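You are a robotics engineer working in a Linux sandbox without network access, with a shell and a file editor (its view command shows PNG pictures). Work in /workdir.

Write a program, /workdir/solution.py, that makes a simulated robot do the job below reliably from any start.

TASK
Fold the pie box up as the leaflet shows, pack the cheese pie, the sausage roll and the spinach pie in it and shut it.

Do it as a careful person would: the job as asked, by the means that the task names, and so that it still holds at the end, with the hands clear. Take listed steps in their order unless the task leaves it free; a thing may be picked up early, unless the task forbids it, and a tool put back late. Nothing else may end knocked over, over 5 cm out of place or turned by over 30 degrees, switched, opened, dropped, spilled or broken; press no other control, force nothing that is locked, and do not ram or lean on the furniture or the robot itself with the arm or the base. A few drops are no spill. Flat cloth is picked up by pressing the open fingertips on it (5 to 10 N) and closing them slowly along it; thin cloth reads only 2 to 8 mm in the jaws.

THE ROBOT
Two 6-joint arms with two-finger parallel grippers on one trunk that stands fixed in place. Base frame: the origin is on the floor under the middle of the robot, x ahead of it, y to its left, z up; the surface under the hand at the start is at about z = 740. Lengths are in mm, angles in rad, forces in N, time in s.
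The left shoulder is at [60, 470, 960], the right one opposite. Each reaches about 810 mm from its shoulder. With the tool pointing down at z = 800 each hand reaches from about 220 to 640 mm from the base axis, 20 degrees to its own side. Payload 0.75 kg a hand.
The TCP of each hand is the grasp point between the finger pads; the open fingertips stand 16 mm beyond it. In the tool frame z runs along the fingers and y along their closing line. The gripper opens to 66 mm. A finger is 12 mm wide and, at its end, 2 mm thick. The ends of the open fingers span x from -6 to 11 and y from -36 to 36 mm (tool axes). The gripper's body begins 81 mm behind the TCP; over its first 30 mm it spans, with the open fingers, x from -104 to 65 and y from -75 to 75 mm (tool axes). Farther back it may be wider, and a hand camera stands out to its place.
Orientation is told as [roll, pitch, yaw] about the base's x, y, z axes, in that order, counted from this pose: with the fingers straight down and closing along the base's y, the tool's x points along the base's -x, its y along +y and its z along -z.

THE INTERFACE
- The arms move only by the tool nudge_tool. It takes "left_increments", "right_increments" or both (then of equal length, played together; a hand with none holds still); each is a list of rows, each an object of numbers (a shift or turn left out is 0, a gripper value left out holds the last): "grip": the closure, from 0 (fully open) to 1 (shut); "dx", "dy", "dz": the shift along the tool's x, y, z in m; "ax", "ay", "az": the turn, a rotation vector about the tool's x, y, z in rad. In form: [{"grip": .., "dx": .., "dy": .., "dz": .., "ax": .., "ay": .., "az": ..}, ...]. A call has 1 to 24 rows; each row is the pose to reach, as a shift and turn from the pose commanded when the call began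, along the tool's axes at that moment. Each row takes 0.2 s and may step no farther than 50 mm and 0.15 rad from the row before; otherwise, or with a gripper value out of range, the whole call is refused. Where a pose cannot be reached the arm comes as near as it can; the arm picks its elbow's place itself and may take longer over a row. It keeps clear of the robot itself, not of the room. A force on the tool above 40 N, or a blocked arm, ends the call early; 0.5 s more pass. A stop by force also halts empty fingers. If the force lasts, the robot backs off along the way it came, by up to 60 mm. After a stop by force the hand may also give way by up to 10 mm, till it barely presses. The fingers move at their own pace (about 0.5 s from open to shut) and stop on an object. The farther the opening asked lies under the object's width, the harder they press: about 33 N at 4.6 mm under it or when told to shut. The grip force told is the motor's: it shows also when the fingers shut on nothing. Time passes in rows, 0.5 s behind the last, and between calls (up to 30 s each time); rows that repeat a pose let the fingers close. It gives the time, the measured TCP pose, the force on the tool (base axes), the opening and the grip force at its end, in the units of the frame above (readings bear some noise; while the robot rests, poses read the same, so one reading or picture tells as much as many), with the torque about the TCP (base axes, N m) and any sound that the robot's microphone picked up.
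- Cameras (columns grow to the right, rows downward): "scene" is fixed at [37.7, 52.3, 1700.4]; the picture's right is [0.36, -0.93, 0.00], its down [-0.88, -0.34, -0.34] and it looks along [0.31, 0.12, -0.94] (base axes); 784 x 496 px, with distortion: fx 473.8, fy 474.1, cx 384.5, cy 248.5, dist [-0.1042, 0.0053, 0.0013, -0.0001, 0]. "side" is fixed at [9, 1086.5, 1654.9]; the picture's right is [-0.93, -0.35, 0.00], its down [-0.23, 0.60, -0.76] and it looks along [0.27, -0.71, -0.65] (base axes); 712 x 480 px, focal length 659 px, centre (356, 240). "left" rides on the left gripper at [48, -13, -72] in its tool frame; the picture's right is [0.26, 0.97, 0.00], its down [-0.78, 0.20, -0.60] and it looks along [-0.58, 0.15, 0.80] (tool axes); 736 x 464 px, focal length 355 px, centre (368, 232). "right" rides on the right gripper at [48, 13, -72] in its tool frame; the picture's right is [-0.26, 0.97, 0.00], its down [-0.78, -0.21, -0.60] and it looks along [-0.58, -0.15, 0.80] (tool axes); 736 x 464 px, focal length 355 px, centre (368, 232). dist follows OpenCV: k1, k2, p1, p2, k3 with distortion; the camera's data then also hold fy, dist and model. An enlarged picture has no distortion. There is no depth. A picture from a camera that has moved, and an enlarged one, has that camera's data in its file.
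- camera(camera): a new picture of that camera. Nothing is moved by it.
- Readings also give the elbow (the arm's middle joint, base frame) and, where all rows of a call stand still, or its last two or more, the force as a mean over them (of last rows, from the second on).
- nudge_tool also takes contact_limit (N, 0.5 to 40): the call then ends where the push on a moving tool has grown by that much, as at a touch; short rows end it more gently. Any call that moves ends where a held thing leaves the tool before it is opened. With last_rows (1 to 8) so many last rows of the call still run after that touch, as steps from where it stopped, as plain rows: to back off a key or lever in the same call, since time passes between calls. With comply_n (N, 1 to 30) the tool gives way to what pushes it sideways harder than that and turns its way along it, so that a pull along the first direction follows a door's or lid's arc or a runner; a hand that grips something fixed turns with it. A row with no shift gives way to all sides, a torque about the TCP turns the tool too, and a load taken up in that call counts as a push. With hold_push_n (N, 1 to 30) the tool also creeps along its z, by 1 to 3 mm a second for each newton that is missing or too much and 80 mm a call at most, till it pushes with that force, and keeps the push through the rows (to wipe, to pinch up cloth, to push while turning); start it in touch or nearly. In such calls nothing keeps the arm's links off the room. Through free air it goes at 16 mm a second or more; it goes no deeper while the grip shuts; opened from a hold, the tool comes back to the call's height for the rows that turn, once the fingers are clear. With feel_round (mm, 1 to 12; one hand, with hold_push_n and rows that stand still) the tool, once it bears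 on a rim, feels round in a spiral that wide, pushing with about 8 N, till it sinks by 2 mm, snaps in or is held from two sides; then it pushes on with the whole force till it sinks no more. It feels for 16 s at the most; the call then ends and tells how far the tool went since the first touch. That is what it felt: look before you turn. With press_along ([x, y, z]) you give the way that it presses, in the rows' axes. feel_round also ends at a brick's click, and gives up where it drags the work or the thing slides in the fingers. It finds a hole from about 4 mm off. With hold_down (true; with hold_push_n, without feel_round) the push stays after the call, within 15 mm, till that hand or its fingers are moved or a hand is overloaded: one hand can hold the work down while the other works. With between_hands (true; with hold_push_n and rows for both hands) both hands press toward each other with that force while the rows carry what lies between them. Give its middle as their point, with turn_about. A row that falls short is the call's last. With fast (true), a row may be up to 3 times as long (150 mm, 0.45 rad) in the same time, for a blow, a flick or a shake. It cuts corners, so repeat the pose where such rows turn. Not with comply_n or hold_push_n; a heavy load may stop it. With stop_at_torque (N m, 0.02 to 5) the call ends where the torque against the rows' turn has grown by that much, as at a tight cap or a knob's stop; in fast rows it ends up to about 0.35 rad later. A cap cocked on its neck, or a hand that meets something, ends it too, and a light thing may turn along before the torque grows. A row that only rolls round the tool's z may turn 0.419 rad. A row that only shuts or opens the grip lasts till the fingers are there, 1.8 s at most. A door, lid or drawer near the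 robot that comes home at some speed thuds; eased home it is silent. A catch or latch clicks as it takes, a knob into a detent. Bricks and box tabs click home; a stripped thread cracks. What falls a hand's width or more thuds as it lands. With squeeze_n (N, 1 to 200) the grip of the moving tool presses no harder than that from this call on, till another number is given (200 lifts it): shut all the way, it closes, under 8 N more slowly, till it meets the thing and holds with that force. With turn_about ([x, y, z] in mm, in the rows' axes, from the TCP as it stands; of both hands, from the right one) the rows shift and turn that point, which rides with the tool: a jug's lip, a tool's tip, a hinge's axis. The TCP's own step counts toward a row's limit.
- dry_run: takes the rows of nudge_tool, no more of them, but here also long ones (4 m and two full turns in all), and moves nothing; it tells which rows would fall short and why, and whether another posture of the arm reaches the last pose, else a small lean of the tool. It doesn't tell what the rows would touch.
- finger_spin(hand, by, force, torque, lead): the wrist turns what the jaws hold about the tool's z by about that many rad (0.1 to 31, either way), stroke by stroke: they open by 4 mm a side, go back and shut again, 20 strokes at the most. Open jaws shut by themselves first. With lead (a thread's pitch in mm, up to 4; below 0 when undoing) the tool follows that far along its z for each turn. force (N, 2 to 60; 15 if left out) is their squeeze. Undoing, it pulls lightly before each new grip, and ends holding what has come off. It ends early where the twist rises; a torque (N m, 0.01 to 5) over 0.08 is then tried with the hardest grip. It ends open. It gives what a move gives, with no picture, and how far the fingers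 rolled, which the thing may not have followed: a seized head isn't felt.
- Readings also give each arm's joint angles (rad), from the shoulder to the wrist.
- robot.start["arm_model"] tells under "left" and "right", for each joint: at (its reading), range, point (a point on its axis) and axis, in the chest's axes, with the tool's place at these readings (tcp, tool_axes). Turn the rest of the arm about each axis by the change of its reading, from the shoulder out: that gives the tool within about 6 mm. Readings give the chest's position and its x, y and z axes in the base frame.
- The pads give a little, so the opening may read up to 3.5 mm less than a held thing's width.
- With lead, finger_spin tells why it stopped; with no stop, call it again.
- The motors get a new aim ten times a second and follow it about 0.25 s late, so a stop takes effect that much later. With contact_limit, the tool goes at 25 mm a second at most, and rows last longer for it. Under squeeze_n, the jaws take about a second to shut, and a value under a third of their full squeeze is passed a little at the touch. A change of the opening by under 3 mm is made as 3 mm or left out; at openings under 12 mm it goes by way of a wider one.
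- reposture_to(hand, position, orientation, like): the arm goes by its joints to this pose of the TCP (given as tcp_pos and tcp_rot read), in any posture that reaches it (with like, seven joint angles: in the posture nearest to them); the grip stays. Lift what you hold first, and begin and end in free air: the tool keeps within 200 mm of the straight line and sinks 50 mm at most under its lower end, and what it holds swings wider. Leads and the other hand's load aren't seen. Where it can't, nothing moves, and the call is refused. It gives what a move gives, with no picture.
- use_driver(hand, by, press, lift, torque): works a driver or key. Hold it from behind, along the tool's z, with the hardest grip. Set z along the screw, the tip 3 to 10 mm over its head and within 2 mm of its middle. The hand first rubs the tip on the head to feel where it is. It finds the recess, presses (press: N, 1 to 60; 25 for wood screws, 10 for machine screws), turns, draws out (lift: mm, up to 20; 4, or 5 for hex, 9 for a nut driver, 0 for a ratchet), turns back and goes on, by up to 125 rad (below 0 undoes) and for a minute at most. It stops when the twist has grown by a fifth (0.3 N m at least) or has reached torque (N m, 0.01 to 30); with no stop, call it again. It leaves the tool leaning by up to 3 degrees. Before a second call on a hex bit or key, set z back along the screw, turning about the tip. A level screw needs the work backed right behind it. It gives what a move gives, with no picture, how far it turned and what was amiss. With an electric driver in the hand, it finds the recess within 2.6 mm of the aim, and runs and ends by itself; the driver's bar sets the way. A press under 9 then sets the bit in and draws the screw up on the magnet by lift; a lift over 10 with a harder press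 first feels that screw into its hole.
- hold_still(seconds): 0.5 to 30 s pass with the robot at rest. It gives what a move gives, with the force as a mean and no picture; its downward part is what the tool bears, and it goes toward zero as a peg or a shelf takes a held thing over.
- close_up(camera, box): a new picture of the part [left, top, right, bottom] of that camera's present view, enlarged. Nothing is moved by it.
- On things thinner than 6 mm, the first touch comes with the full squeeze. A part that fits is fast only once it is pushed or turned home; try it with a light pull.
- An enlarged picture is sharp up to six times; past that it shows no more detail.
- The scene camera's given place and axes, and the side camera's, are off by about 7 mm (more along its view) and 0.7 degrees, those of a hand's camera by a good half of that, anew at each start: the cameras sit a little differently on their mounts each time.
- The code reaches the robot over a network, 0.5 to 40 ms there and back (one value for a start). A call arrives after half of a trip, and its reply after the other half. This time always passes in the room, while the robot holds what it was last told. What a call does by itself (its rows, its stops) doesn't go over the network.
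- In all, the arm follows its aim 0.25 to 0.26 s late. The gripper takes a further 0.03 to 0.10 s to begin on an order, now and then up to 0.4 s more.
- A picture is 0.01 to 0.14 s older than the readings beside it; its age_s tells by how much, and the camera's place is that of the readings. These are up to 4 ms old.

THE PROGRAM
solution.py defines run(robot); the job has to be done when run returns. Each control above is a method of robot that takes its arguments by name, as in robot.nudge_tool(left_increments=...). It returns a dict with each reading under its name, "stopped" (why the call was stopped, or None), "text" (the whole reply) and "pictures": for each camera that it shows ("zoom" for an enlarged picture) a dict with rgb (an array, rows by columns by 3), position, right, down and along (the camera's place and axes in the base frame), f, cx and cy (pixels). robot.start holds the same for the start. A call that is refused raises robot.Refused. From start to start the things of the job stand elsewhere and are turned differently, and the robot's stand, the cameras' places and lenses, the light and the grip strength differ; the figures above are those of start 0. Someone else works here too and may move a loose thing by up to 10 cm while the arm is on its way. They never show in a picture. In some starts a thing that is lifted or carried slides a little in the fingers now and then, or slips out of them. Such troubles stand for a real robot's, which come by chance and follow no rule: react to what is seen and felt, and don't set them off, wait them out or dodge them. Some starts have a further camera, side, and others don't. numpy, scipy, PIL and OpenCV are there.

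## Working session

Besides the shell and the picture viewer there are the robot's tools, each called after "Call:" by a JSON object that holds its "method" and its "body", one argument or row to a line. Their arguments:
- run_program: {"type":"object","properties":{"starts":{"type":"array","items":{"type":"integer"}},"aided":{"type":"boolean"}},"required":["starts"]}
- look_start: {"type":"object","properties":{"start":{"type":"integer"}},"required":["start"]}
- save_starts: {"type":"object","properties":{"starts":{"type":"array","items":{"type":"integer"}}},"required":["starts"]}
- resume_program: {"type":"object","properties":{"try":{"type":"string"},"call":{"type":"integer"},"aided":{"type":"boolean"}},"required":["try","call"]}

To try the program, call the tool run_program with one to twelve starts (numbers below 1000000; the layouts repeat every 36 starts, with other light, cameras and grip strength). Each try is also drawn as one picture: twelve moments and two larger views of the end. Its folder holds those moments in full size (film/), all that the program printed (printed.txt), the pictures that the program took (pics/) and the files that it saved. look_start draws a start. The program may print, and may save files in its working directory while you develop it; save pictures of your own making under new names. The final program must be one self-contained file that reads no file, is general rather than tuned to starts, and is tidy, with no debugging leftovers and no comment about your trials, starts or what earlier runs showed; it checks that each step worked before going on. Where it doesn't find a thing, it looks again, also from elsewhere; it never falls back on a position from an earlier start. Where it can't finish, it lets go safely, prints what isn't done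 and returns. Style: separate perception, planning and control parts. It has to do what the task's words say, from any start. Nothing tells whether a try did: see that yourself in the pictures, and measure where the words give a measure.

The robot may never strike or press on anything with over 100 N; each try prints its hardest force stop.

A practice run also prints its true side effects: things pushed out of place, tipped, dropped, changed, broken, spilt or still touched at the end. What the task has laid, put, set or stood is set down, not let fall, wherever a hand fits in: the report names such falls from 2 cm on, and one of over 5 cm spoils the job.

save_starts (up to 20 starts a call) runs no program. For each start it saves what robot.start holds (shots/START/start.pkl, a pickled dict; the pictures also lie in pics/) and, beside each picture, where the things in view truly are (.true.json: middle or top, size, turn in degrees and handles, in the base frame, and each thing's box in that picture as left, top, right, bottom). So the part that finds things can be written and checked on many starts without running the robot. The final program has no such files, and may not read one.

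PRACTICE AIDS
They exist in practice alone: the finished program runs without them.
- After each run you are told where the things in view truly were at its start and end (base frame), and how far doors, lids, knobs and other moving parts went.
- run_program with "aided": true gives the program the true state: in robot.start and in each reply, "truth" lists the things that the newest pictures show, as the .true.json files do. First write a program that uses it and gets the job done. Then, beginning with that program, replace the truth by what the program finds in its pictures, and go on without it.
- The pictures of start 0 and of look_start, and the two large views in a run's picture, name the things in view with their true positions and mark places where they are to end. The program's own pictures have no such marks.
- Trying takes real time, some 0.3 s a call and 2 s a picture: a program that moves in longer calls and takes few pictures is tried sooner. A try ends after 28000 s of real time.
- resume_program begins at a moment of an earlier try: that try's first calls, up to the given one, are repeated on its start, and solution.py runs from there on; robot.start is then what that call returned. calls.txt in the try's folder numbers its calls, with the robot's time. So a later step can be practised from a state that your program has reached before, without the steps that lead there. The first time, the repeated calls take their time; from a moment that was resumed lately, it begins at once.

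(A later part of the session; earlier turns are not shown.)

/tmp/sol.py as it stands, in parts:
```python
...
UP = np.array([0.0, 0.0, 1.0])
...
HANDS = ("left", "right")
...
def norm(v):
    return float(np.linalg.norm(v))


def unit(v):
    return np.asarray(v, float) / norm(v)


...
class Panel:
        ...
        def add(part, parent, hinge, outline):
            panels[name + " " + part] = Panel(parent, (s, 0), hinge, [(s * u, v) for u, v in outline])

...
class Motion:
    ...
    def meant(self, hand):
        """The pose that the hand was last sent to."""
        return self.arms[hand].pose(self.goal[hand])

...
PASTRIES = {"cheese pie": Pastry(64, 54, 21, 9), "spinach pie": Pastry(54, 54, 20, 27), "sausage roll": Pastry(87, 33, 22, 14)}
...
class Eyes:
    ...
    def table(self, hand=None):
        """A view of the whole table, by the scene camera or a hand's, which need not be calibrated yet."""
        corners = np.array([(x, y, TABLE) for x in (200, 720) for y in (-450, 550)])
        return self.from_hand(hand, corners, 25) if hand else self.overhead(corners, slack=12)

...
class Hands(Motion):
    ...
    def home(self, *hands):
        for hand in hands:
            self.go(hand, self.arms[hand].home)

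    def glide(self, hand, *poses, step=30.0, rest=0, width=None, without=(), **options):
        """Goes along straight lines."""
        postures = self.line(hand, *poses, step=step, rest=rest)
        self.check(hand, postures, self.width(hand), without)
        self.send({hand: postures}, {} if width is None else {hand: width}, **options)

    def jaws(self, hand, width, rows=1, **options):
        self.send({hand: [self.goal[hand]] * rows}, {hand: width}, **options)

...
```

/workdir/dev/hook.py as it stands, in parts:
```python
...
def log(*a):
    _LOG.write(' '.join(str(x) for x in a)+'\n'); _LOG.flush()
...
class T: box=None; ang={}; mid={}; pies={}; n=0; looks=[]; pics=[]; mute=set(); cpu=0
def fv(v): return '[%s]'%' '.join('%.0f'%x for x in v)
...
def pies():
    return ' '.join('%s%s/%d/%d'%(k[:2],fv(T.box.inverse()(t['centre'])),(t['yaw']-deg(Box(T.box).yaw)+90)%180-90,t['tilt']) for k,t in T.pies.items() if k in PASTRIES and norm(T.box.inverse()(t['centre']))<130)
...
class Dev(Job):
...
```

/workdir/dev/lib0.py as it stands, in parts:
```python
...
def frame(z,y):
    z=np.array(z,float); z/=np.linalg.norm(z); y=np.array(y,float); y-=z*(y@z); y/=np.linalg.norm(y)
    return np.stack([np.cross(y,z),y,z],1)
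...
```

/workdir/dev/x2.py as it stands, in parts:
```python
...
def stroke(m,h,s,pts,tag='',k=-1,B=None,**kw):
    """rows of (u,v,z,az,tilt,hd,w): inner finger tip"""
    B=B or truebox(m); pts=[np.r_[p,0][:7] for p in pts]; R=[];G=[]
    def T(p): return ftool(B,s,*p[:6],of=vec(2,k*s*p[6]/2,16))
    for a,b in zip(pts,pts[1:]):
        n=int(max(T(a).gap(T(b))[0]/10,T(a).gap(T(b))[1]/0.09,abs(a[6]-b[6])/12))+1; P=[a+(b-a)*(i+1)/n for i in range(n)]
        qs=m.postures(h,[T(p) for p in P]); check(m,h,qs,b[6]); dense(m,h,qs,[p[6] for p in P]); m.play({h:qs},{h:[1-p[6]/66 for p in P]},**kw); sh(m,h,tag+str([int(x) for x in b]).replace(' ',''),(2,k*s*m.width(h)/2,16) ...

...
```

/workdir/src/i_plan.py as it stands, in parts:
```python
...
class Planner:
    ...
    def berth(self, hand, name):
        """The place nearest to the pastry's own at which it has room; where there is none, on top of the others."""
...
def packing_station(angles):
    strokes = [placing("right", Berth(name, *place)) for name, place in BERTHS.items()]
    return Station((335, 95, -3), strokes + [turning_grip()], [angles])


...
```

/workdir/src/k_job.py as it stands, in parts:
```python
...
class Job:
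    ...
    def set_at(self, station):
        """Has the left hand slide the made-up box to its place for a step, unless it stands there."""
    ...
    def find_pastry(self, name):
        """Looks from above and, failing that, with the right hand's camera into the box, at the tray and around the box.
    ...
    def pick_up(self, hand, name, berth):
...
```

```bash
cd /workdir; cat src/h_moves.py | sed -n 225,325p; cat src/g_find.py | sed -n 1,183p
```

```text
def leaning(height, lean, sideways):
    """The tool with its fingertips over the origin, closing along x, its top leaning toward -y and toward +x."""
    R = turn((0, rad(sideways), 0)) @ tool_pose(vec(0, 0, 0), -90, lean, -90).R
    return Pose(height * UP - R @ TIP, R)


def picking(hand, width, gaps, height, lean, sideways):
    """Comes down on a pastry, in a frame at its middle whose x lies along the closing line.

    Where the gap to the next pastry is narrow, the fingertip goes down its middle.
    """
    off = np.clip(gaps / 2 - 1, 2, (OPEN - width) / 2)
    aside = vec(off[1] - off[0], 0, 0) / 2

    def make(z):
        return leaning(height + 0.25 * abs(sideways) + z, lean, sideways) + aside, width + off.sum()

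    return Stroke(hand, make, [60, 20, 0], stride=12)


def placing(hand, berth):
    """Lowers a pastry from over the box's middle to its berth. The last key lets go of it."""
    aside = vec(-0.2 * berth.place[0], -6 - berth.place[1], 0)

    def make(share, above, loose):
        tool = leaning(15 + 0.15 * abs(berth.sideways) + above, berth.lean, berth.sideways)
        return Pose(berth.place + share * aside, berth.turned) @ tool, berth.kind.width + 4 * loose

    return Stroke(hand, make, [(1, 85, 0), (0.1, 22, 0), (0, 0, 0), (0, 0, 1)], stride=12)


def upright_lid(angles):
    """The frame in which the lid stands as it would on an upright back wall."""
    return own_frames(angles)["lid"] @ own_frames({"back": 90})["lid"].inverse()


def lid_grip(angles):
    return pinching("right", beside("right", frame=upright_lid(angles))(66, 58.5, 103, 0, 66, 180, 0)[0], 85, 40)


def wing_folding(side, angles):
    """One finger sweeps the wing round to the front while the other stays behind the lid.

    A light touch follows, in case the wing has sprung back too far.
    """
    path = [(85, -22, 65, 56), (44, -14, 54, 56), (34, 25, 54, 56), (10, 42, 54, 58), (-15, 41, 54, 56),
            (-32, 30, 54, 40), (-37, 20, 54, 23), (-15, 40, 54, 56), (10, 38, 54, 56), (-9, 36, 54, 56),
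            (3, 36, 54, 56), (60, 42, 70, 58)]
    keys = [(83 + out, 58.5 - ahead, 65 + up, 0, 62, 180, width) for out, ahead, up, width in path]
    return Stroke(side, beside(side, 1, upright_lid(angles)), keys)


def tuck_folding(angles):
    """Folds the tuck flap only so far that it stays springy enough to hold the lid shut."""
    path = [(-22, 75, 56), (-14, 38, 56), (20, 40, 56), (42, 18, 58), (45, -5, 58), (40, -22, 52), (45, -5, 58),
            (48, 20, 60), (45, 65, 60)]
    keys = [(30, 58.5 - ahead, 179 + up, 0, 15, 0, width) for ahead, up, width in path]
    return Stroke("left", beside("left", -1, upright_lid(angles)), keys)


def tuck_grip(hand, angles):
    grasp = across_card(-25, 272.5, -90, -1) if hand == "left" else across_card(25, 272.5, -110, 1)
    return pinching(hand, own_frames(angles)["tuck"] @ grasp, 60, 40)


def shutting(angles):
    """The jaws straddle the lid's edge, one finger on the lid and one on the tuck flap, and steer the flap inside."""
    hinge, upright = own_frames(angles)["lid"]((-10, 122.7, 1)), beside("left")(0, 0, 0, 0, 0, 180, 0)[0].R

    def along(angle):
        return vec(0, -np.sin(rad(angle)), np.cos(rad(angle)))

    def on_lid(lid):
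        return hinge + 78.8 * along(lid) + along(lid - 90)

    def on_tuck(lid, tuck):
        return hinge + 113.8 * along(lid) + 29 * along(lid + tuck) + along(lid + tuck - 90)

    def make(u, v, z, pitch, width):
        R = turn((rad(pitch), 0, 0)) @ upright
        return Pose(vec(u, v, z) - R @ TIP, R), width

    def key(point, pitch, width, finger):
        return (*make(*point, pitch, width)[0](fingertip(finger * width / 2)), pitch, width)

    def on_both(lid, tuck):
        span = on_lid(lid) - on_tuck(lid, tuck)
        return key(on_lid(lid), deg(np.arctan2(span[2], span[1])), norm(span), -1)

    now = angles["lid"]
    last = (71, 14, 52), (76, 5, 62), (84, -4, 62), (93, -8, 62)
    if now > 60:
        keys = [key(on_lid(min(now, 80)) + 30 * UP, 0, 62, -1)]
    else:
        first = on_tuck(now, angles["tuck"])
        keys = [key(point, -5, 60, 1) for point in (first + 30 * UP, first)]
        keys += [key(on_tuck(lid, tuck), -5, 60, 1) for lid, tuck in ((10, 78), (25, 85)) if lid > now]
        keys += [key(on_tuck(max(42, now), 92), -5, 56, 1)]
        keys += [on_both(max(lid, now), tuck) for lid, tuck in ((42, 92), (48, 105), (55, 113), (62, 113), (70, 111))]
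    keys += [key(on_lid(lid), pitch, width, -1) for lid, pitch, width in last if lid > min(now, 80)]
    return Stroke("left", make, keys, stride=6)


TRAY_SIZE = vec(140, 280)
LEAFLET_WIDTH = 420
LEAFLET_LEAN = rad(24)
SEARCHED = vec(170, -600), vec(720, 400)


def find_leaflet(view):
    """The middle of the leaflet's foot: the nearest long straight line across the back of the table."""
    low, high, grid = vec(530, -400), vec(820, 650), 2.0
    light = view.from_above(view.light, low, high, TABLE, grid)
    open_table = cv2.erode(np.uint8(view.from_above(view.vote, low, high, TABLE, grid) < -0.7), np.ones((5, 5)))
    along, across = (np.abs(cv2.Sobel(light, -1, *order)) / 8 for order in ((0, 1), (1, 0)))
    line = cv2.dilate(np.clip((along - 2 * across) / 0.025, 0, 1).astype(np.float32), np.ones((3, 1))) * open_table
    supports = {}
    for slope in np.tan(rad(np.arange(-12, 12.1, 0.5))):
        shear = vec(1, 0, 0, slope, 1, -slope * line.shape[1] / 2).reshape(2, 3)
        sheared = cv2.warpAffine(line, shear, line.shape[::-1], flags=cv2.INTER_LINEAR | cv2.WARP_INVERSE_MAP)
        supports[slope] = cv2.blur(sheared, (int(LEAFLET_WIDTH / grid), 1), borderType=cv2.BORDER_CONSTANT)
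    slope = max(supports, key=lambda slope: np.sum(supports[slope].max(1) ** 4))
    strong = np.nonzero(supports[slope].max(1) > 0.5)[0]
    if not len(strong):
        return None
    row, column = strong[0] + 1, supports[slope][strong[0]:strong[0] + 8].sum(0).argmax()
    return on_table(*(low + grid * vec(row + slope * (column - line.shape[1] / 2), column)), -np.arctan(slope))


def rounded(length, width, radius):
    """The outline of a rectangle with round corners."""
    angles = rad(np.arange(7.5, 360, 15))
    directions = np.c_[np.cos(angles), np.sin(angles)]
    return np.sign(directions) * (vec(length, width) / 2 - radius) + radius * directions


def best_match(layer, low, grid, inner, outer, weights, yaws):
    """The score and the pose at which a pattern, with a weight within inner and one out to outer, suits a layer best."""
    half, best = int(np.linalg.norm(outer, axis=1).max() / grid) + 1, (-np.inf, None)
    padded = cv2.copyMakeBorder(layer.astype(np.float32), *[half] * 4, cv2.BORDER_CONSTANT)
    for yaw in rad(yaws):
        pattern = np.zeros((2 * half + 1, 2 * half + 1), np.float32)
        for outline, weight in zip((outer, inner), weights[::-1]):
            corners = (outline @ turn((0, 0, yaw))[:2, :2].T)[:, ::-1] / grid + half
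            cv2.fillConvexPoly(pattern, np.int32(corners * 16), weight, shift=4)
        scores = cv2.matchTemplate(padded, pattern / np.abs(pattern).sum(), cv2.TM_CCORR)
        if scores.max() > best[0]:
            best = scores.max(), on_table(*(low + grid * np.array(np.unravel_index(scores.argmax(), scores.shape))), yaw)
    return best


def find_tray(view):
    """The tray's pose, by its dark rim."""
    grid = 3.0
    light = view.from_above(view.light, *SEARCHED, TABLE + 7, grid)
    rim = np.clip(cv2.morphologyEx(light, cv2.MORPH_BLACKHAT, np.ones((7, 7))) / 0.2, 0, 1)
    score, pose = best_match(rim, SEARCHED[0], grid, rounded(*(TRAY_SIZE - 18), 2), rounded(*(TRAY_SIZE - 2), 6), (0, 1),
                             np.arange(0, 180, 2))
    return pose if score > 0.45 else None


class Pastry:
    """A kind of pastry: its length, width and height, and the radius of its corners."""

    def __init__(self, length, width, height, radius):
        self.length, self.width, self.height, self.radius = length, width, height, radius
        self.round = length == width
        rings = [(self.outline(-inset), z) for inset, z in ((2, 4), (0, 8), (0, height - 3), (5, height + 3))]
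        self.points = np.vstack([np.c_[ring, np.full(len(ring), z)] for ring, z in rings])
        self.solid = block(-length / 2, length / 2, -width / 2, width / 2, 0, height + 4, 15)

    def outline(self, margin=0):
        return rounded(self.length + 2 * margin, self.width + 2 * margin, self.radius + margin)

    def distance(self, pose, points):
        """How far the nearest of some points is from a pastry at that pose, seen from above."""
        hull = cv2.convexHull(np.float32(pose(self.points)[:, :2]))
        return -max(cv2.pointPolygonTest(hull, tuple(point[:2]), True) for point in points)


PASTRIES = {"cheese pie": Pastry(64, 54, 21, 9), "spinach pie": Pastry(54, 54, 20, 27), "sausage roll": Pastry(87, 33, 22, 14)}


def crust(view, box):
    """From 1 where the view shows pastry to -1 where it doesn't; 0 where an arm or the box is in the way."""
    warmth = cv2.morphologyEx(cv2.GaussianBlur(view.baked, (0, 0), 0.6 / view.scale), cv2.MORPH_CLOSE, view.disc(6))
    eye, screens = view.pose.p, []
    for name, frame in box.frames().items():
        outside = frame.inverse()(eye)[2] < 0
        if name in ("lid", "tuck") or "wing" in name or outside and name.split()[-1] in ("front", "back", "outer"):
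            screens.append(frame(PANELS[name].corners))
    level = 1.0 + 0.6 * cv2.dilate(view.mask(outlines(box)), view.disc(6))
    votes = np.clip((warmth - level) / 0.25, -1, 1) * (1 - view.hidden) * (1 - view.mask(screens))
    return np.pad(votes[4:-4, 4:-4], 4)


def find_pastries(view, world, names):
    """The poses of those named pastries that the view shows, leaving aside the ones that are packed."""
    low, grid = SEARCHED[0], 2.5
    packed = [(world.box.pose @ pose)(PASTRIES[name].points) for name, pose in world.packed.items()]
    layer = view.from_above(crust(view, world.box) * (1 - view.mask(packed)), *SEARCHED, TABLE + 14, grid)
    x, y = low[:, None, None] + grid * np.indices(layer.shape)
    layer[world.leaflet.inverse()(np.dstack([x, y, np.full(x.shape, TABLE)]))[..., 0] > 0] = -1
    if layer.max() < 0.5:
        return {}
    rows, columns = np.nonzero(layer > 0.5)
    first = np.maximum([rows.min() - 12, columns.min() - 12], 0)
    layer, low = layer[first[0]:rows.max() + 12, first[1]:columns.max() + 12].copy(), low + grid * first
    found = {}
    while len(found) < len(names):
        matches = {name: best_match(layer, low, grid, kind.outline(), kind.outline(9), (1, -1),
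                                    [0] if kind.round else np.arange(0, 180, 6))
                   for name, kind in PASTRIES.items() if name in names and name not in found}
        name = max(matches, key=lambda name: matches[name][0])
        score, pose = matches[name]
        if score < 0.45:
            break
        found[name] = pose
        corners = (pose(np.c_[PASTRIES[name].outline(2), np.zeros(24)])[:, :2] - low)[:, ::-1] / grid
        cv2.fillConvexPoly(layer, np.int32(corners * 16), -1, shift=4)
    return found


def fit_pastries(view, box, poses):
    """The poses near the given ones at which the view shows those pastries; what it doesn't show there is left out."""
    votes = view.shrunk(crust(view, box))

    def moved(x):
        return {name: pose @ Pose((dx, dy, 0), turn((0, 0, spin / 30)))
                for (name, pose), (dx, dy, spin) in zip(poses.items(), x.reshape(-1, 3))}

    def score(x):
        return view.cover([pose(PASTRIES[name].points) for name, pose in moved(x).items()], votes) - 0.1 * x @ x

    def shown(shape):
        return view.cover([shape], votes) > 0.3 * max(view.cover([shape], np.ones_like(votes)), 1000)

    x = np.zeros(3 * len(poses))
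    for step in (8, 4, 2, 1, 0.5):
        x = climb(score, x, dict.fromkeys(range(len(x)), step))
    return {name: pose for name, pose in moved(x).items() if shown(pose(PASTRIES[name].points))}


class Sighting:
    """Where one view puts the blank, and how sure that is, allowing for the play of what carries the camera."""

    def __init__(self, fit, play):
        self.camera, self.pose = fit.views[0].pose, fit.box.pose
        carried = np.eye(6)
        carried[:3, 3:] = -cross_matrix(self.pose.p - self.camera.p)
        carried *= play * vec(1, 1, 1, 0.005, 0.005, 0.005)
        self.whiten = np.linalg.inv(np.linalg.cholesky(fit.covariance[:6, :6] + carried @ carried.T))

    def error(self, camera, blank):
        """How ill it agrees with the camera and the blank being at these poses."""
        expected = self.camera @ camera.inverse() @ blank
        return self.whiten @ np.r_[expected.p - self.pose.p, turn_vector(expected.R @ self.pose.R.T)]


def calibrate(arms, overview, sightings):
    """Finds the joints' offsets and where the arms and the cameras truly sit, from views of the blank.

    sightings lists for each hand its posture, its camera's place on the tool and the Sighting. The arms are put right;
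    the poses of the scene camera and of the blank are returned.
    """
    arm_doubt = np.r_[rad([0.4, 0.4, 0.4, 2, 2, 2]), 3, 3, 3, [0.007] * 3, 2, 2, 2, [0.007] * 3]
    doubt = np.r_[30, 30, 0.1, 7, 7, 10, [0.012] * 3, arm_doubt, arm_doubt]
    start = on_table(*overview.pose.p[:2], Box(overview.pose).yaw)

    def apply(x):
        x = x * doubt
        for arm, own in zip(arms.values(), x[9:].reshape(2, -1)):
            shoulder = Pose(arm.shoulder)
            arm.offsets, arm.mount = own[:6], small_pose(own[6:12])
            arm.stand = shoulder @ small_pose(own[12:]) @ shoulder.inverse()
        return overview.camera @ small_pose(x[3:9]), start @ small_pose(vec(x[0], x[1], 0, 0, 0, x[2]))

    def errors(x):
        camera, blank = apply(x)
        return np.concatenate([x, overview.error(camera, blank)] + [
            sighting.error(arm.pose(q) @ lens @ arm.mount, blank)
            for hand, arm in arms.items() for q, lens, sighting in sightings[hand]])

    return apply(least_squares(errors, np.zeros(len(doubt)), loss="soft_l1", f_scale=2.5, ftol=1e-4).x)
```

```bash
cd /workdir; grep "^==\|^END" runs/083_start27/log.txt | cut -c1-150; grep -n "spot\|packed" runs/083_start27/log.txt
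```

```text
== find the things  #0 t0 cpu1 box(320,163,-88)  
== raise the back wall  #33 t65 cpu10 box(320,163,-88)  
== raise the front wall  #96 t185 cpu18 box(406,206,-116) BW=87 RBE=-21 
== fold the right back ear in  #156 t287 cpu28 box(424,191,-109) FW=86 BW=81 RBE=-8 
== fold the right front ear in  #178 t326 cpu32 box(384,151,-102) z43 tilt17 FW=89 BW=69 LT=8 LI=7 RBE=96 
== raise the right side  #190 t350 cpu33 box(383,151,-102) z43 tilt17 FW=89 BW=69 LT=7 LI=7 RFE=92 RBE=96 
== set the back wall upright  #208 t386 cpu36 box(373,139,-92) z35 tilt13 FW=88 BW=69 LT=5 LI=5 RFE=92 RBE=95 RO=50 
== roll and lock the right side  #229 t416 cpu39 box(371,146,-83) FW=86 BW=87 RFE=90 RBE=89 RO=49 
== fold the left back ear in  #257 t460 cpu41 box(373,146,-83) FW=90 BW=87 
== fold the left front ear in  #279 t499 cpu44 box(375,150,-83) FW=90 BW=88 LBE=92 
== raise the left side  #291 t523 cpu46 box(375,150,-82) FW=90 BW=88 LFE=90 LBE=92 
== roll and lock the left side  #310 t561 cpu49 box(394,142,-85) z20 tilt12 FW=90 BW=88 LFE=90 LBE=92 LO=47 
== pack the cheese pie  #334 t595 cpu51 box(406,147,-73) FW=89 BW=88 
== pack the sausage roll  #375 t653 cpu55 box(350,70,-3) FW=89 BW=89 ch[-40 -10 12]/88/0
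== pack the spinach pie  #399 t686 cpu57 box(351,72,-3) FW=91 BW=89 ch[-39 -11 12]/87/0 sa[24 40 13]/0/0
== fold the lid's left wing  #423 t719 cpu60 box(351,72,-3) FW=91 BW=89 ch[-39 -11 12]/87/0 sa[24 40 13]/0/0 sp[36 -12 12]/-52/0
== fold the lid's tuck  #461 t790 cpu64 box(381,149,-86) FW=90 BW=90 LW=93 ch[-39 -9 12]/87/0 sa[26 39 13]/0/0 sp[37 -12 12]/-53/0
== fold the lid's right wing  #474 t808 cpu65 box(377,151,-86) FW=90 BW=90 TK=65 LW=93 ch[-38 -10 12]/88/0 sa[26 39 13]/1/0 sp[37 -11 12]/-52/0
== shut the lid  #502 t851 cpu68 box(377,150,-86) FW=90 BW=90 TK=65 LW=92 RW=93 ch[-39 -10 12]/87/0 sa[25 38 13]/1/0 sp[37 -12 12]/-52/0
END t920 cpu71 box(360,150,-85) FW=89 BW=91 LID=92 TK=88 LW=92 RW=93 ch[-39 -9 12]/86/0 sa[26 39 13]/-1/0 sp[37 -8 12]/-53/0
203:  spot #354 ch [0 6] -1
206:  spot #357 ch [0 5] +1
222:  spot #375 ch [-0 -3] -5
223:  packed ch[-40 -10 12]/88/0
227:  spot #379 sa [0 4] -1
230:  spot #382 sa [1 6] -1
248:  spot #399 ch [-1 -3] -2 sa [-4 -3] +0
249:  packed ch[-39 -11 12]/87/0 sa[24 40 13]/0/0
253:  spot #403 sp [2 5] +0
256:  spot #406 sp [2 5] +0
271:  spot #423 ch [0 4] -6 sa [-4 -3] +4 sp [1 -4] +0
272:  packed ch[-39 -11 12]/87/0 sa[24 40 13]/0/0 sp[36 -12 12]/-52/0
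```

```bash
cd /workdir; cat > /tmp/w_gap.py <<'E'

_pack=Dev.pack
def relocate(s,name,other,gap):
    w,h=s.world,s.hands
    s.set_at(packing_station(s.angles)); h.home(*HANDS); s.find_pastry(name)
    s.pick_up('right',name,s.planner.berth('right',name)); (stroke,frame),s.carried=s.carried,None
    t=T.pies[other]; me=T.pies[name]
    d=unit((w.pastries[other].p-frame.p)*(1,1,0)); dist=norm((w.pastries[other].p-frame.p)[:2])
    shift=d*(dist-PASTRIES[name].width/2-PASTRIES[other].width/2-gap)
    h.glide('right',(frame+shift)@stroke.end+30*UP,without=PASTRIES); h.glide('right',(frame+shift)@stroke.end+UP,step=10,without=PASTRIES)
    h.jaws('right',PASTRIES[name].width+4,3,squeeze_n=200); h.glide('right',h.meant('right')+70*UP,step=15,without=PASTRIES); h.home('right'); s.eyes.table()
    log('  RELOCATED',{k:(fv(v['centre']),round(v['yaw'])) for k,v in T.pies.items()},'gap',norm((np.array(T.pies[name]['centre'])-T.pies[other]['centre'])[:2])-PASTRIES[name].width/2-PASTRIES[other].width/2)
def pack(s,name):
    done=s.__dict__.setdefault('reloc',set())
    if name not in done:
        done.add(name)
        if name=='cheese pie': relocate(s,'sausage roll','cheese pie',GAPS[0])
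        if name=='sausage roll': relocate(s,'sausage roll','spinach pie',GAPS[1])
    _pack(s,name)
Dev.pack=pack
GAPS=(13,8)
E
./mk from=83:27:334 with=/tmp/w_gap.py stop="fold the lid"
```

```text
(no output)
```

Call:
{"method": "resume_program", "body": {
  "try": "083_start27",
  "call": 334,
  "aided": true
}}

```text
start 27: the program ran to its end; ended at 761 s after 127 calls; force stops 0; side effects: none; picture: runs/084_start27/film.png
truly, at the start (base frame, mm): pie box middle [320.0, 163.0, 741.0], turned -88.0 degrees; cheese pie middle [492.0, -158.0, 755.0], turned 82.0 degrees; pie box inside top [324.0, 163.0, 742.0], turned -88.0 degrees; sausage roll middle [405.0, -146.0, 756.0], turned 82.0 degrees; spinach pie middle [318.0, -134.0, 755.0], turned 82.0 degrees; pie box back wall middle [410.0, 166.0, 741.0], turned to -0.1 degrees (shut 90.0, open 0.0); pie box left back ear middle [405.0, 280.0, 741.0], turned to -0.0 degrees (shut 90.0, open 0.0); pie box left outer wall middle [316.0, 286.0, 741.0], turned to 0.0 degrees (shut 90.0, open 0.0); pie box lid middle [499.0, 168.0, 741.0], turned to 0.0 degrees (shut 90.0, open 0.0); pie box right back ear middle [412.0, 51.0, 741.0], turned to -0.0 degrees (shut 90.0, open 0.0); pie box front wall middle [230.0, 161.0, 741.0], turned to 0.0 degrees (shut 90.0, open 0.0); pie box left wall top middle [315.0, 320.0, 741.0], turned to -0.0 degrees (shut 90.0, open 0.0); pie box right outer wall middle [323.0, 40.0, 741.0], turned to 0.1 degrees (shut 90.0, open 0.0); pie box left lid wing middle [498.0, 275.0, 741.0], turned to 0.0 degrees (shut 90.0, open 0.0); pie box left front ear middle [228.0, 275.0, 741.0], turned to 0.0 degrees (shut 90.0, open 0.0); pie box right lid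 wing middle [504.0, 62.0, 741.0], turned to -0.0 degrees (shut 90.0, open 0.0)
truly, at the end (base frame, mm): pie box middle [351.0, 72.0, 741.0], turned -2.0 degrees; cheese pie middle [312.0, 63.0, 752.0], turned -94.0 degrees; pie box inside top [352.0, 76.0, 742.0], turned -2.0 degrees; sausage roll middle [379.0, 111.0, 753.0], turned -4.0 degrees; spinach pie middle [387.0, 58.0, 752.0], turned -57.0 degrees; pie box front wall middle [349.0, 14.0, 773.0], turned to 91.1 degrees (shut 90.0, open 0.0); pie box left wall top middle [263.0, 76.0, 805.0], turned to 89.5 degrees (shut 90.0, open 0.0); pie box lid middle [354.0, 133.0, 862.0], turned to -0.4 degrees (shut 90.0, open 0.0); pie box right wall top middle [440.0, 69.0, 805.0], turned to 89.9 degrees (shut 90.0, open 0.0); pie box left front ear middle [261.0, 44.0, 771.0], turned to 89.5 degrees (shut 90.0, open 0.0); pie box right front ear middle [439.0, 37.0, 771.0], turned to 89.5 degrees (shut 90.0, open 0.0); pie box left inner wall middle [265.0, 76.0, 774.0], turned to 90.9 degrees (shut 90.0, open 0.0); pie box right inner wall middle [438.0, 69.0, 774.0], turned to 90.3 degrees (shut 90.0, open 0.0); pie box left outer wall middle [260.0, 76.0, 773.0], turned to 89.6 degrees (shut 90.0, open 0.0); pie box right outer wall middle [442.0, 68.0, 773.0], turned to 89.6 degrees (shut 90.0, open 0.0); pie box tuck flap middle [354.0, 134.0, 949.0], turned to -0.0 degrees (shut 90.0, open 0.0)
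truly, parts that move: pie box back wall turns from 90 (shut) to 0 (open) degrees: -0.1 at the start, -0.1 to 148.2 on the way, 89.3 at the end; pie box left back ear turns from 90 (shut) to 0 (open) degrees: -0 at the start, -26.4 to 153.8 on the way, 89.5 at the end; pie box left outer wall turns from 90 (shut) to 0 (open) degrees: 0 at the start, -0.7 to 90.4 on the way, 89.6 at the end; pie box lid turns from 90 (shut) to 0 (open) degrees: 0 at the start, -0.5 to 1.6 on the way, -0.4 at the end; pie box right back ear turns from 90 (shut) to 0 (open) degrees: -0 at the start, -21.4 to 159.4 on the way, 89.5 at the end; pie box front wall turns from 90 (shut) to 0 (open) degrees: 0 at the start, 0 to 144.5 on the way, 91.1 at the end; pie box left wall top turns from 90 (shut) to 0 (open) degrees: -0 at the start, -0.2 to 103.5 on the way, 89.5 at the end; pie box right outer wall turns from 90 (shut) to 0 (open) degrees: 0.1 at the start, -3.6 to 90.4 on the way, 89.6 at the end
```

```bash
cd /workdir; cut -c1-200 runs/084_start27/log.txt | grep -v "^    #.* t[0-9]* l" | tail -110
```

```text
    #338 t603 r[511 -168 271] w28 F[-0 4 1] box(406,147,-73) FW=89 BW=89 LFE=90 LBE=90 LO=90 LT=89 LI=91 RFE=90 RBE=90 RO=90 RT=90 RI=90 
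    #339 pk w28 F[4 -0 1] in tool [-137 256 309] z14 yaw83 tilt0 [536 -245 276] 
  look #342 v2 ag0.96/420 0.2s d[-6 1 -0] r[-0 -0 0] 
  look #348 v2 ag0.96/382 0.4s d[-1 8 -0] r[1 -0 0] 
  look #352 v1 ag0.98/493 0.2s d[-1 8 0] r[0 0 0] 
    #354 pk w66 F[-4 -4 1] in tool [10 -87 73] z14 yaw83 tilt0 [66 -212 71] 
  spot #355 sa [1 3] +1
    #356 pk w66 F[4 4 -1] in tool [8 -88 72] z14 yaw83 tilt0 [64 -214 70] 
    #357 pk w66 F[0 0 1] in tool [7 -89 34] z14 yaw83 tilt0 [64 -215 31] 
  spot #358 sa [1 6] +1
    #359 pk w66 F[-3 -4 1] in tool [8 -88 32] z14 yaw83 tilt0 [64 -215 30] 
    #360 pk w66 F[-0 -1 2] in tool [9 -88 13] z14 yaw83 tilt0 [65 -214 11] 
    #361 pk w66 F[-2 -1 1] in tool [9 -87 13] z14 yaw83 tilt0 [65 -213 11] 
    #362 pk w27 F[0 -0 2] in tool [9 -87 11] z14 yaw83 tilt0 [65 -213 9] 
    #363 pk w27 F[-0 -0 -2] in tool [8 -88 100] z14 yaw83 tilt0 [64 -213 99] 
    #364 pk w27 F[-4 -3 1] in tool [8 -59 43] z14 yaw83 tilt0 [94 -215 41] 
    #365 pk w27 F[1 1 1] in tool [9 -58 16] z14 yaw83 tilt0 [94 -215 13] 
    #366 pk w37 F[-2 -1 2] in tool [8 -59 14] z14 yaw83 tilt0 [93 -216 12] 
    #367 pk w37 F[-1 -0 -2] in tool [8 -58 85] z14 yaw83 tilt0 [94 -215 83] 
    #368 pk w37 F[4 0 1] in tool [-138 257 308] z14 yaw83 tilt0 [4 -508 276] 
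  RELOCATED {'cheese pie': ('[491 -162 754]', 83), 'sausage roll': ('[431 -156 755]', 83), 'spinach pie': ('[316 -140 754]', 83), 'pastry tray': ('[403 -154 744]', 83)} gap 16.79925372672534
    #371 pk w66 F[-6 -4 1] in tool [6 -3 75] z14 yaw83 tilt0 [149 -216 73] 
  spot #372 ch [-0 5] +1 sa [0 4] +2
    #373 pk w66 F[-3 -3 1] in tool [7 -2 75] z14 yaw83 tilt0 [150 -216 72] 
    #374 pk w66 F[1 0 1] in tool [7 -2 34] z14 yaw83 tilt0 [150 -218 31] 
  spot #375 ch [-0 5] +0 sa [-4 -29] +0
    #376 pk w66 F[-4 -3 2] in tool [6 -4 32] z14 yaw83 tilt0 [149 -219 30] 
    #377 pk w66 F[-0 -1 3] in tool [7 -2 15] z14 yaw83 tilt0 [150 -219 13] 
    #378 pk w66 F[-1 -1 3] in tool [7 -2 14] z14 yaw83 tilt0 [150 -219 12] 
    #379 pk w46 F[0 0 4] in tool [8 1 12] z14 yaw82 tilt0 [150 -219 9] 
    #380 pk w46 F[0 1 -3] in tool [8 1 11] z106 yaw83 tilt0 [150 -220 101] 
    #381 pk w46 F[-4 -9 -1] in tool [1 -1 12] z105 yaw-87 tilt7 [-22 -5 101] ch[-23 -6 105]/-84/7
    #382 pk w46 F[-6 -10 -2] in tool [1 -2 13] z104 yaw-94 tilt8 [-31 2 101] ch[-32 0 104]/89/8
  look #384 v2 ag0.95/444 0.2s d[-1 7 0] r[-0 0 1] 
    #385 pk w46 F[-0 0 1] in tool [1 0 12] z48 yaw-94 tilt8 [-35 -4 44] ch[-35 -6 48]/89/8
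    #386 pk w46 F[1 2 1] in tool [1 -0 13] z20 yaw-94 tilt8 [-37 -7 17] ch[-37 -9 20]/89/8
    #387 pk w58 F[-3 -8 1] in tool [4 1 16] z12 yaw-93 tilt0 [-38 -11 12] ch[-38 -9 12]/-90/0
    #388 pk w58 F[-4 -8 1] in tool [4 1 16] z12 yaw-93 tilt0 [-38 -11 12] ch[-38 -9 12]/-90/0
    #389 pk w58 F[1 0 -2] in tool [-20 6 103] z12 yaw-94 tilt0 [-32 1 101] ch[-39 -9 12]/89/0
    #390 pk w65 F[3 5 -0] in tool [-39 -38 125] z12 yaw-94 tilt0 [0 -53 120] ch[-39 -9 12]/89/0
  look #392 v2 ag0.96/585 0.3s d[-1 7 0] r[0 0 0] 
  spot #393 ch [2 -3] +1
  packed ch[-39 -9 12]/89/0
== pack the sausage roll  #393 t673 cpu5 box(351,70,-3) FW=89 BW=89 ch[-39 -9 12]/89/0
    #394 pk w65 F[4 -0 3] in tool [-72 259 311] z15 yaw83 tilt0 [4 -509 278] ch[-39 -9 12]/89/0
    #394 t677 r[4 -509 278] w65 F[4 -0 3] box(351,70,-3) FW=89 BW=89 
    #396 pk w65 F[-4 -4 0] in tool [9 -0 73] z15 yaw83 tilt0 [92 -215 72] ch[-39 -9 12]/89/0
  spot #397 sa [0 4] -1
    #398 pk w65 F[5 4 -1] in tool [7 -2 71] z15 yaw83 tilt0 [90 -216 70] ch[-39 -9 12]/89/0
    #399 pk w65 F[1 1 1] in tool [8 -2 32] z15 yaw83 tilt0 [90 -216 31] ch[-39 -9 12]/89/0
  spot #400 sa [1 6] +1
    #401 pk w65 F[-4 -4 1] in tool [8 -1 32] z15 yaw83 tilt0 [91 -216 31] ch[-39 -9 12]/89/0
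    #402 pk w65 F[0 1 1] in tool [11 1 15] z15 yaw83 tilt0 [93 -212 14] ch[-39 -9 12]/89/0
    #403 pk w65 F[1 1 1] in tool [11 1 15] z15 yaw83 tilt0 [93 -212 14] ch[-39 -9 12]/89/0
    #404 pk w27 F[-3 -3 3] in tool [9 1 12] z15 yaw84 tilt0 [91 -214 11] ch[-39 -9 12]/89/0
    #405 pk w27 F[0 -0 -3] in tool [9 1 12] z104 yaw84 tilt0 [91 -215 100] ch[-39 -9 12]/89/0
    #406 pk w27 F[0 0 0] in tool [9 1 13] z46 yaw84 tilt1 [28 -207 43] ch[-39 -9 12]/89/0
    #407 pk w27 F[2 -0 0] in tool [9 -0 12] z16 yaw84 tilt0 [27 -208 12] ch[-39 -9 12]/89/0
    #408 pk w37 F[1 1 1] in tool [9 0 13] z15 yaw83 tilt0 [27 -208 12] ch[-39 -9 12]/89/0
    #409 pk w37 F[-0 -0 -3] in tool [8 -1 82] z15 yaw83 tilt0 [26 -209 81] ch[-39 -9 12]/89/0
    #410 pk w37 F[3 0 1] in tool [-8 260 311] z15 yaw83 tilt0 [6 -507 277] ch[-39 -9 12]/89/0
  RELOCATED {'cheese pie': ('[312 63 752]', -94), 'sausage roll': ('[366 -146 755]', 83), 'spinach pie': ('[312 -140 754]', 83), 'pastry tray': ('[403 -154 744]', 83)} gap 10.832310828824497
    #413 pk w55 F[-4 -3 0] in tool [9 5 70] z15 yaw83 tilt0 [32 -208 69] ch[-39 -9 12]/89/0
  spot #414 sa [-0 4] +0 sp [2 6] +0
    #415 pk w55 F[4 6 -0] in tool [8 5 71] z15 yaw83 tilt0 [31 -209 70] ch[-39 -9 12]/89/0
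    #416 pk w55 F[1 1 2] in tool [7 3 32] z15 yaw83 tilt0 [30 -210 31] ch[-39 -9 12]/89/0
  spot #417 sa [0 5] +0 sp [2 6] +0
    #418 pk w55 F[-3 -4 1] in tool [6 3 30] z15 yaw83 tilt0 [29 -211 29] ch[-39 -9 12]/89/0
    #419 pk w55 F[-1 -1 2] in tool [7 4 12] z15 yaw83 tilt0 [31 -211 11] ch[-39 -9 12]/89/0
    #420 pk w55 F[-1 -2 2] in tool [7 4 12] z15 yaw83 tilt0 [31 -211 11] ch[-39 -9 12]/89/0
    #421 pk w27 F[-1 -1 2] in tool [8 1 11] z15 yaw83 tilt0 [30 -210 9] ch[-39 -9 12]/89/0
    #422 pk w27 F[-0 -0 -3] in tool [6 1 10] z106 yaw83 tilt0 [30 -211 100] ch[-39 -9 12]/89/0
    #423 pk w27 F[-4 -6 0] in tool [6 -3 10] z108 yaw-2 tilt31 [21 -1 105] ch[-39 -9 12]/89/0 sa[17 -7 108]/1/31
  look #425 v2 ag0.91/446 0.3s d[-1 7 -0] r[0 0 0] 
    #426 pk w27 F[-4 -8 1] in tool [6 -4 10] z44 yaw-2 tilt31 [28 38 41] ch[-39 -9 12]/89/0 sa[24 31 44]/1/31
    #427 pk w27 F[-4 -8 6] in tool [6 -4 10] z27 yaw-2 tilt31 [28 45 24] ch[-39 -9 12]/89/0 sa[25 38 27]/1/31
    #427 t721 r[28 45 24] w27 F[-4 -8 6] box(351,70,-3) FW=91 BW=89 
    #428 pk w38 F[-1 -3 4] in tool [5 -6 22] z13 yaw-4 tilt0 [30 42 22] ch[-39 -10 12]/88/0 sa[27 40 13]/-2/0
    #428 t721 r[30 42 22] w38 F[-1 -3 4] box(351,72,-2) FW=91 BW=89 
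    #429 pk w38 F[-2 -3 4] in tool [5 -7 23] z13 yaw-4 tilt0 [30 43 22] ch[-39 -10 12]/88/0 sa[27 40 13]/-2/0
    #430 pk w38 F[5 7 -2] in tool [-9 -14 116] z13 yaw-4 tilt0 [21 -0 106] ch[-39 -10 12]/88/0 sa[27 40 13]/-2/0
    #431 pk w66 F[3 5 -2] in tool [-0 27 160] z13 yaw-4 tilt0 [-1 -56 120] ch[-39 -10 12]/88/0 sa[27 40 13]/-2/0
  look #433 v2 ag0.95/485 0.4s d[-0 7 -0] r[-0 0 -0] 
  spot #434 ch [2 -2] +2 sa [-0 -1] +7
  packed ch[-39 -10 12]/88/0 sa[27 40 13]/-2/0
== pack the spinach pie  #434 t728 cpu7 box(351,72,-2) FW=91 BW=89 ch[-39 -10 12]/88/0 sa[27 40 13]/-2/0
    #435 pk w66 F[3 0 2] in tool [54 261 314] z14 yaw83 tilt0 [-2 -511 277] ch[-39 -10 12]/88/0 sa[27 40 13]/-2/0
    #437 pk w66 F[-2 -4 0] in tool [3 -4 73] z14 yaw83 tilt0 [-36 -206 71] ch[-39 -10 12]/88/0 sa[27 40 13]/-2/0
  spot #438 sp [2 4] +0
    #439 pk w66 F[0 2 0] in tool [5 -3 73] z14 yaw83 tilt0 [-35 -205 70] ch[-39 -10 12]/88/0 sa[27 40 13]/-2/0
    #440 pk w66 F[-0 0 2] in tool [6 -2 35] z14 yaw83 tilt0 [-35 -207 32] ch[-39 -10 12]/88/0 sa[27 40 13]/-2/0
  spot #441 sp [2 5] +0
    #442 pk w66 F[-1 -2 0] in tool [5 -3 33] z14 yaw83 tilt0 [-36 -207 31] ch[-39 -10 12]/88/0 sa[27 40 13]/-2/0
    #443 pk w66 F[-1 1 2] in tool [6 -2 13] z14 yaw83 tilt0 [-36 -208 11] ch[-39 -10 12]/88/0 sa[27 40 13]/-2/0
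    #444 pk w66 F[-0 0 2] in tool [6 -2 13] z14 yaw83 tilt0 [-36 -208 11] ch[-39 -10 12]/88/0 sa[27 40 13]/-2/0
    #445 pk w44 F[-1 -2 3] in tool [5 -1 13] z14 yaw81 tilt0 [-35 -210 10] ch[-39 -10 12]/88/0 sa[27 40 13]/-2/0
    #446 pk w44 F[-0 -1 -3] in tool [5 -1 12] z105 yaw81 tilt0 [-34 -209 101] ch[-39 -10 12]/88/0 sa[27 40 13]/-2/0
    #447 pk w44 F[-4 -7 -0] in tool [-1 -3 12] z104 yaw-57 tilt11 [28 2 101] ch[-39 -10 12]/88/0 sa[27 40 13]/-2/0 sp[25 -1 104]/-55/11
  look #449 v2 ag0.96/398 0.3s d[-0 8 -0] r[0 0 0] 
    #450 pk w44 F[0 2 1] in tool [-1 -2 13] z41 yaw-57 tilt11 [37 -9 38] ch[-39 -10 12]/88/0 sa[27 40 13]/-2/0 sp[34 -12 41]/-55/11
    #451 pk w44 F[0 0 2] in tool [-1 -2 12] z19 yaw-57 tilt11 [38 -10 16] ch[-39 -10 12]/88/0 sa[27 40 13]/-2/0 sp[35 -13 19]/-55/11
    #452 pk w58 F[1 2 1] in tool [-0 -2 17] z12 yaw-56 tilt0 [38 -11 14] ch[-39 -10 12]/88/0 sa[27 40 13]/-2/0 sp[36 -13 12]/-54/0
    #453 pk w58 F[1 1 1] in tool [-0 -2 17] z12 yaw-56 tilt0 [38 -11 14] ch[-39 -10 12]/88/0 sa[27 40 13]/-2/0 sp[36 -13 12]/-54/0
    #454 pk w58 F[-5 -10 -0] in tool [-24 -10 103] z12 yaw-57 tilt0 [30 2 102] ch[-39 -10 12]/88/0 sa[27 40 13]/-2/0 sp[36 -13 12]/-55/0
    #455 pk w66 F[-0 0 1] in tool [-42 38 123] z12 yaw-57 tilt0 [-2 -54 120] ch[-39 -10 12]/88/0 sa[27 40 13]/-2/0 sp[36 -13 12]/-55/0
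  look #457 v2 ag0.96/529 0.2s d[-0 8 0] r[-0 0 -0] 
  spot #458 ch [2 -2] +2 sa [-2 -1] +4 sp [-0 -5] +0
  packed ch[-39 -10 12]/88/0 sa[27 40 13]/-2/0 sp[36 -13 12]/-55/0
== fold the lid's left wing  #458 t761 cpu9 box(351,72,-2) FW=91 BW=89 ch[-39 -10 12]/88/0 sa[27 40 13]/-2/0 sp[36 -13 12]/-55/0
END t761 cpu9 box(351,72,-2) FW=91 BW=89 ch[-39 -10 12]/88/0 sa[27 40 13]/-2/0 sp[36 -13 12]/-55/0
```

```bash
cd /workdir; ./mk
```

```text
(no output)
```

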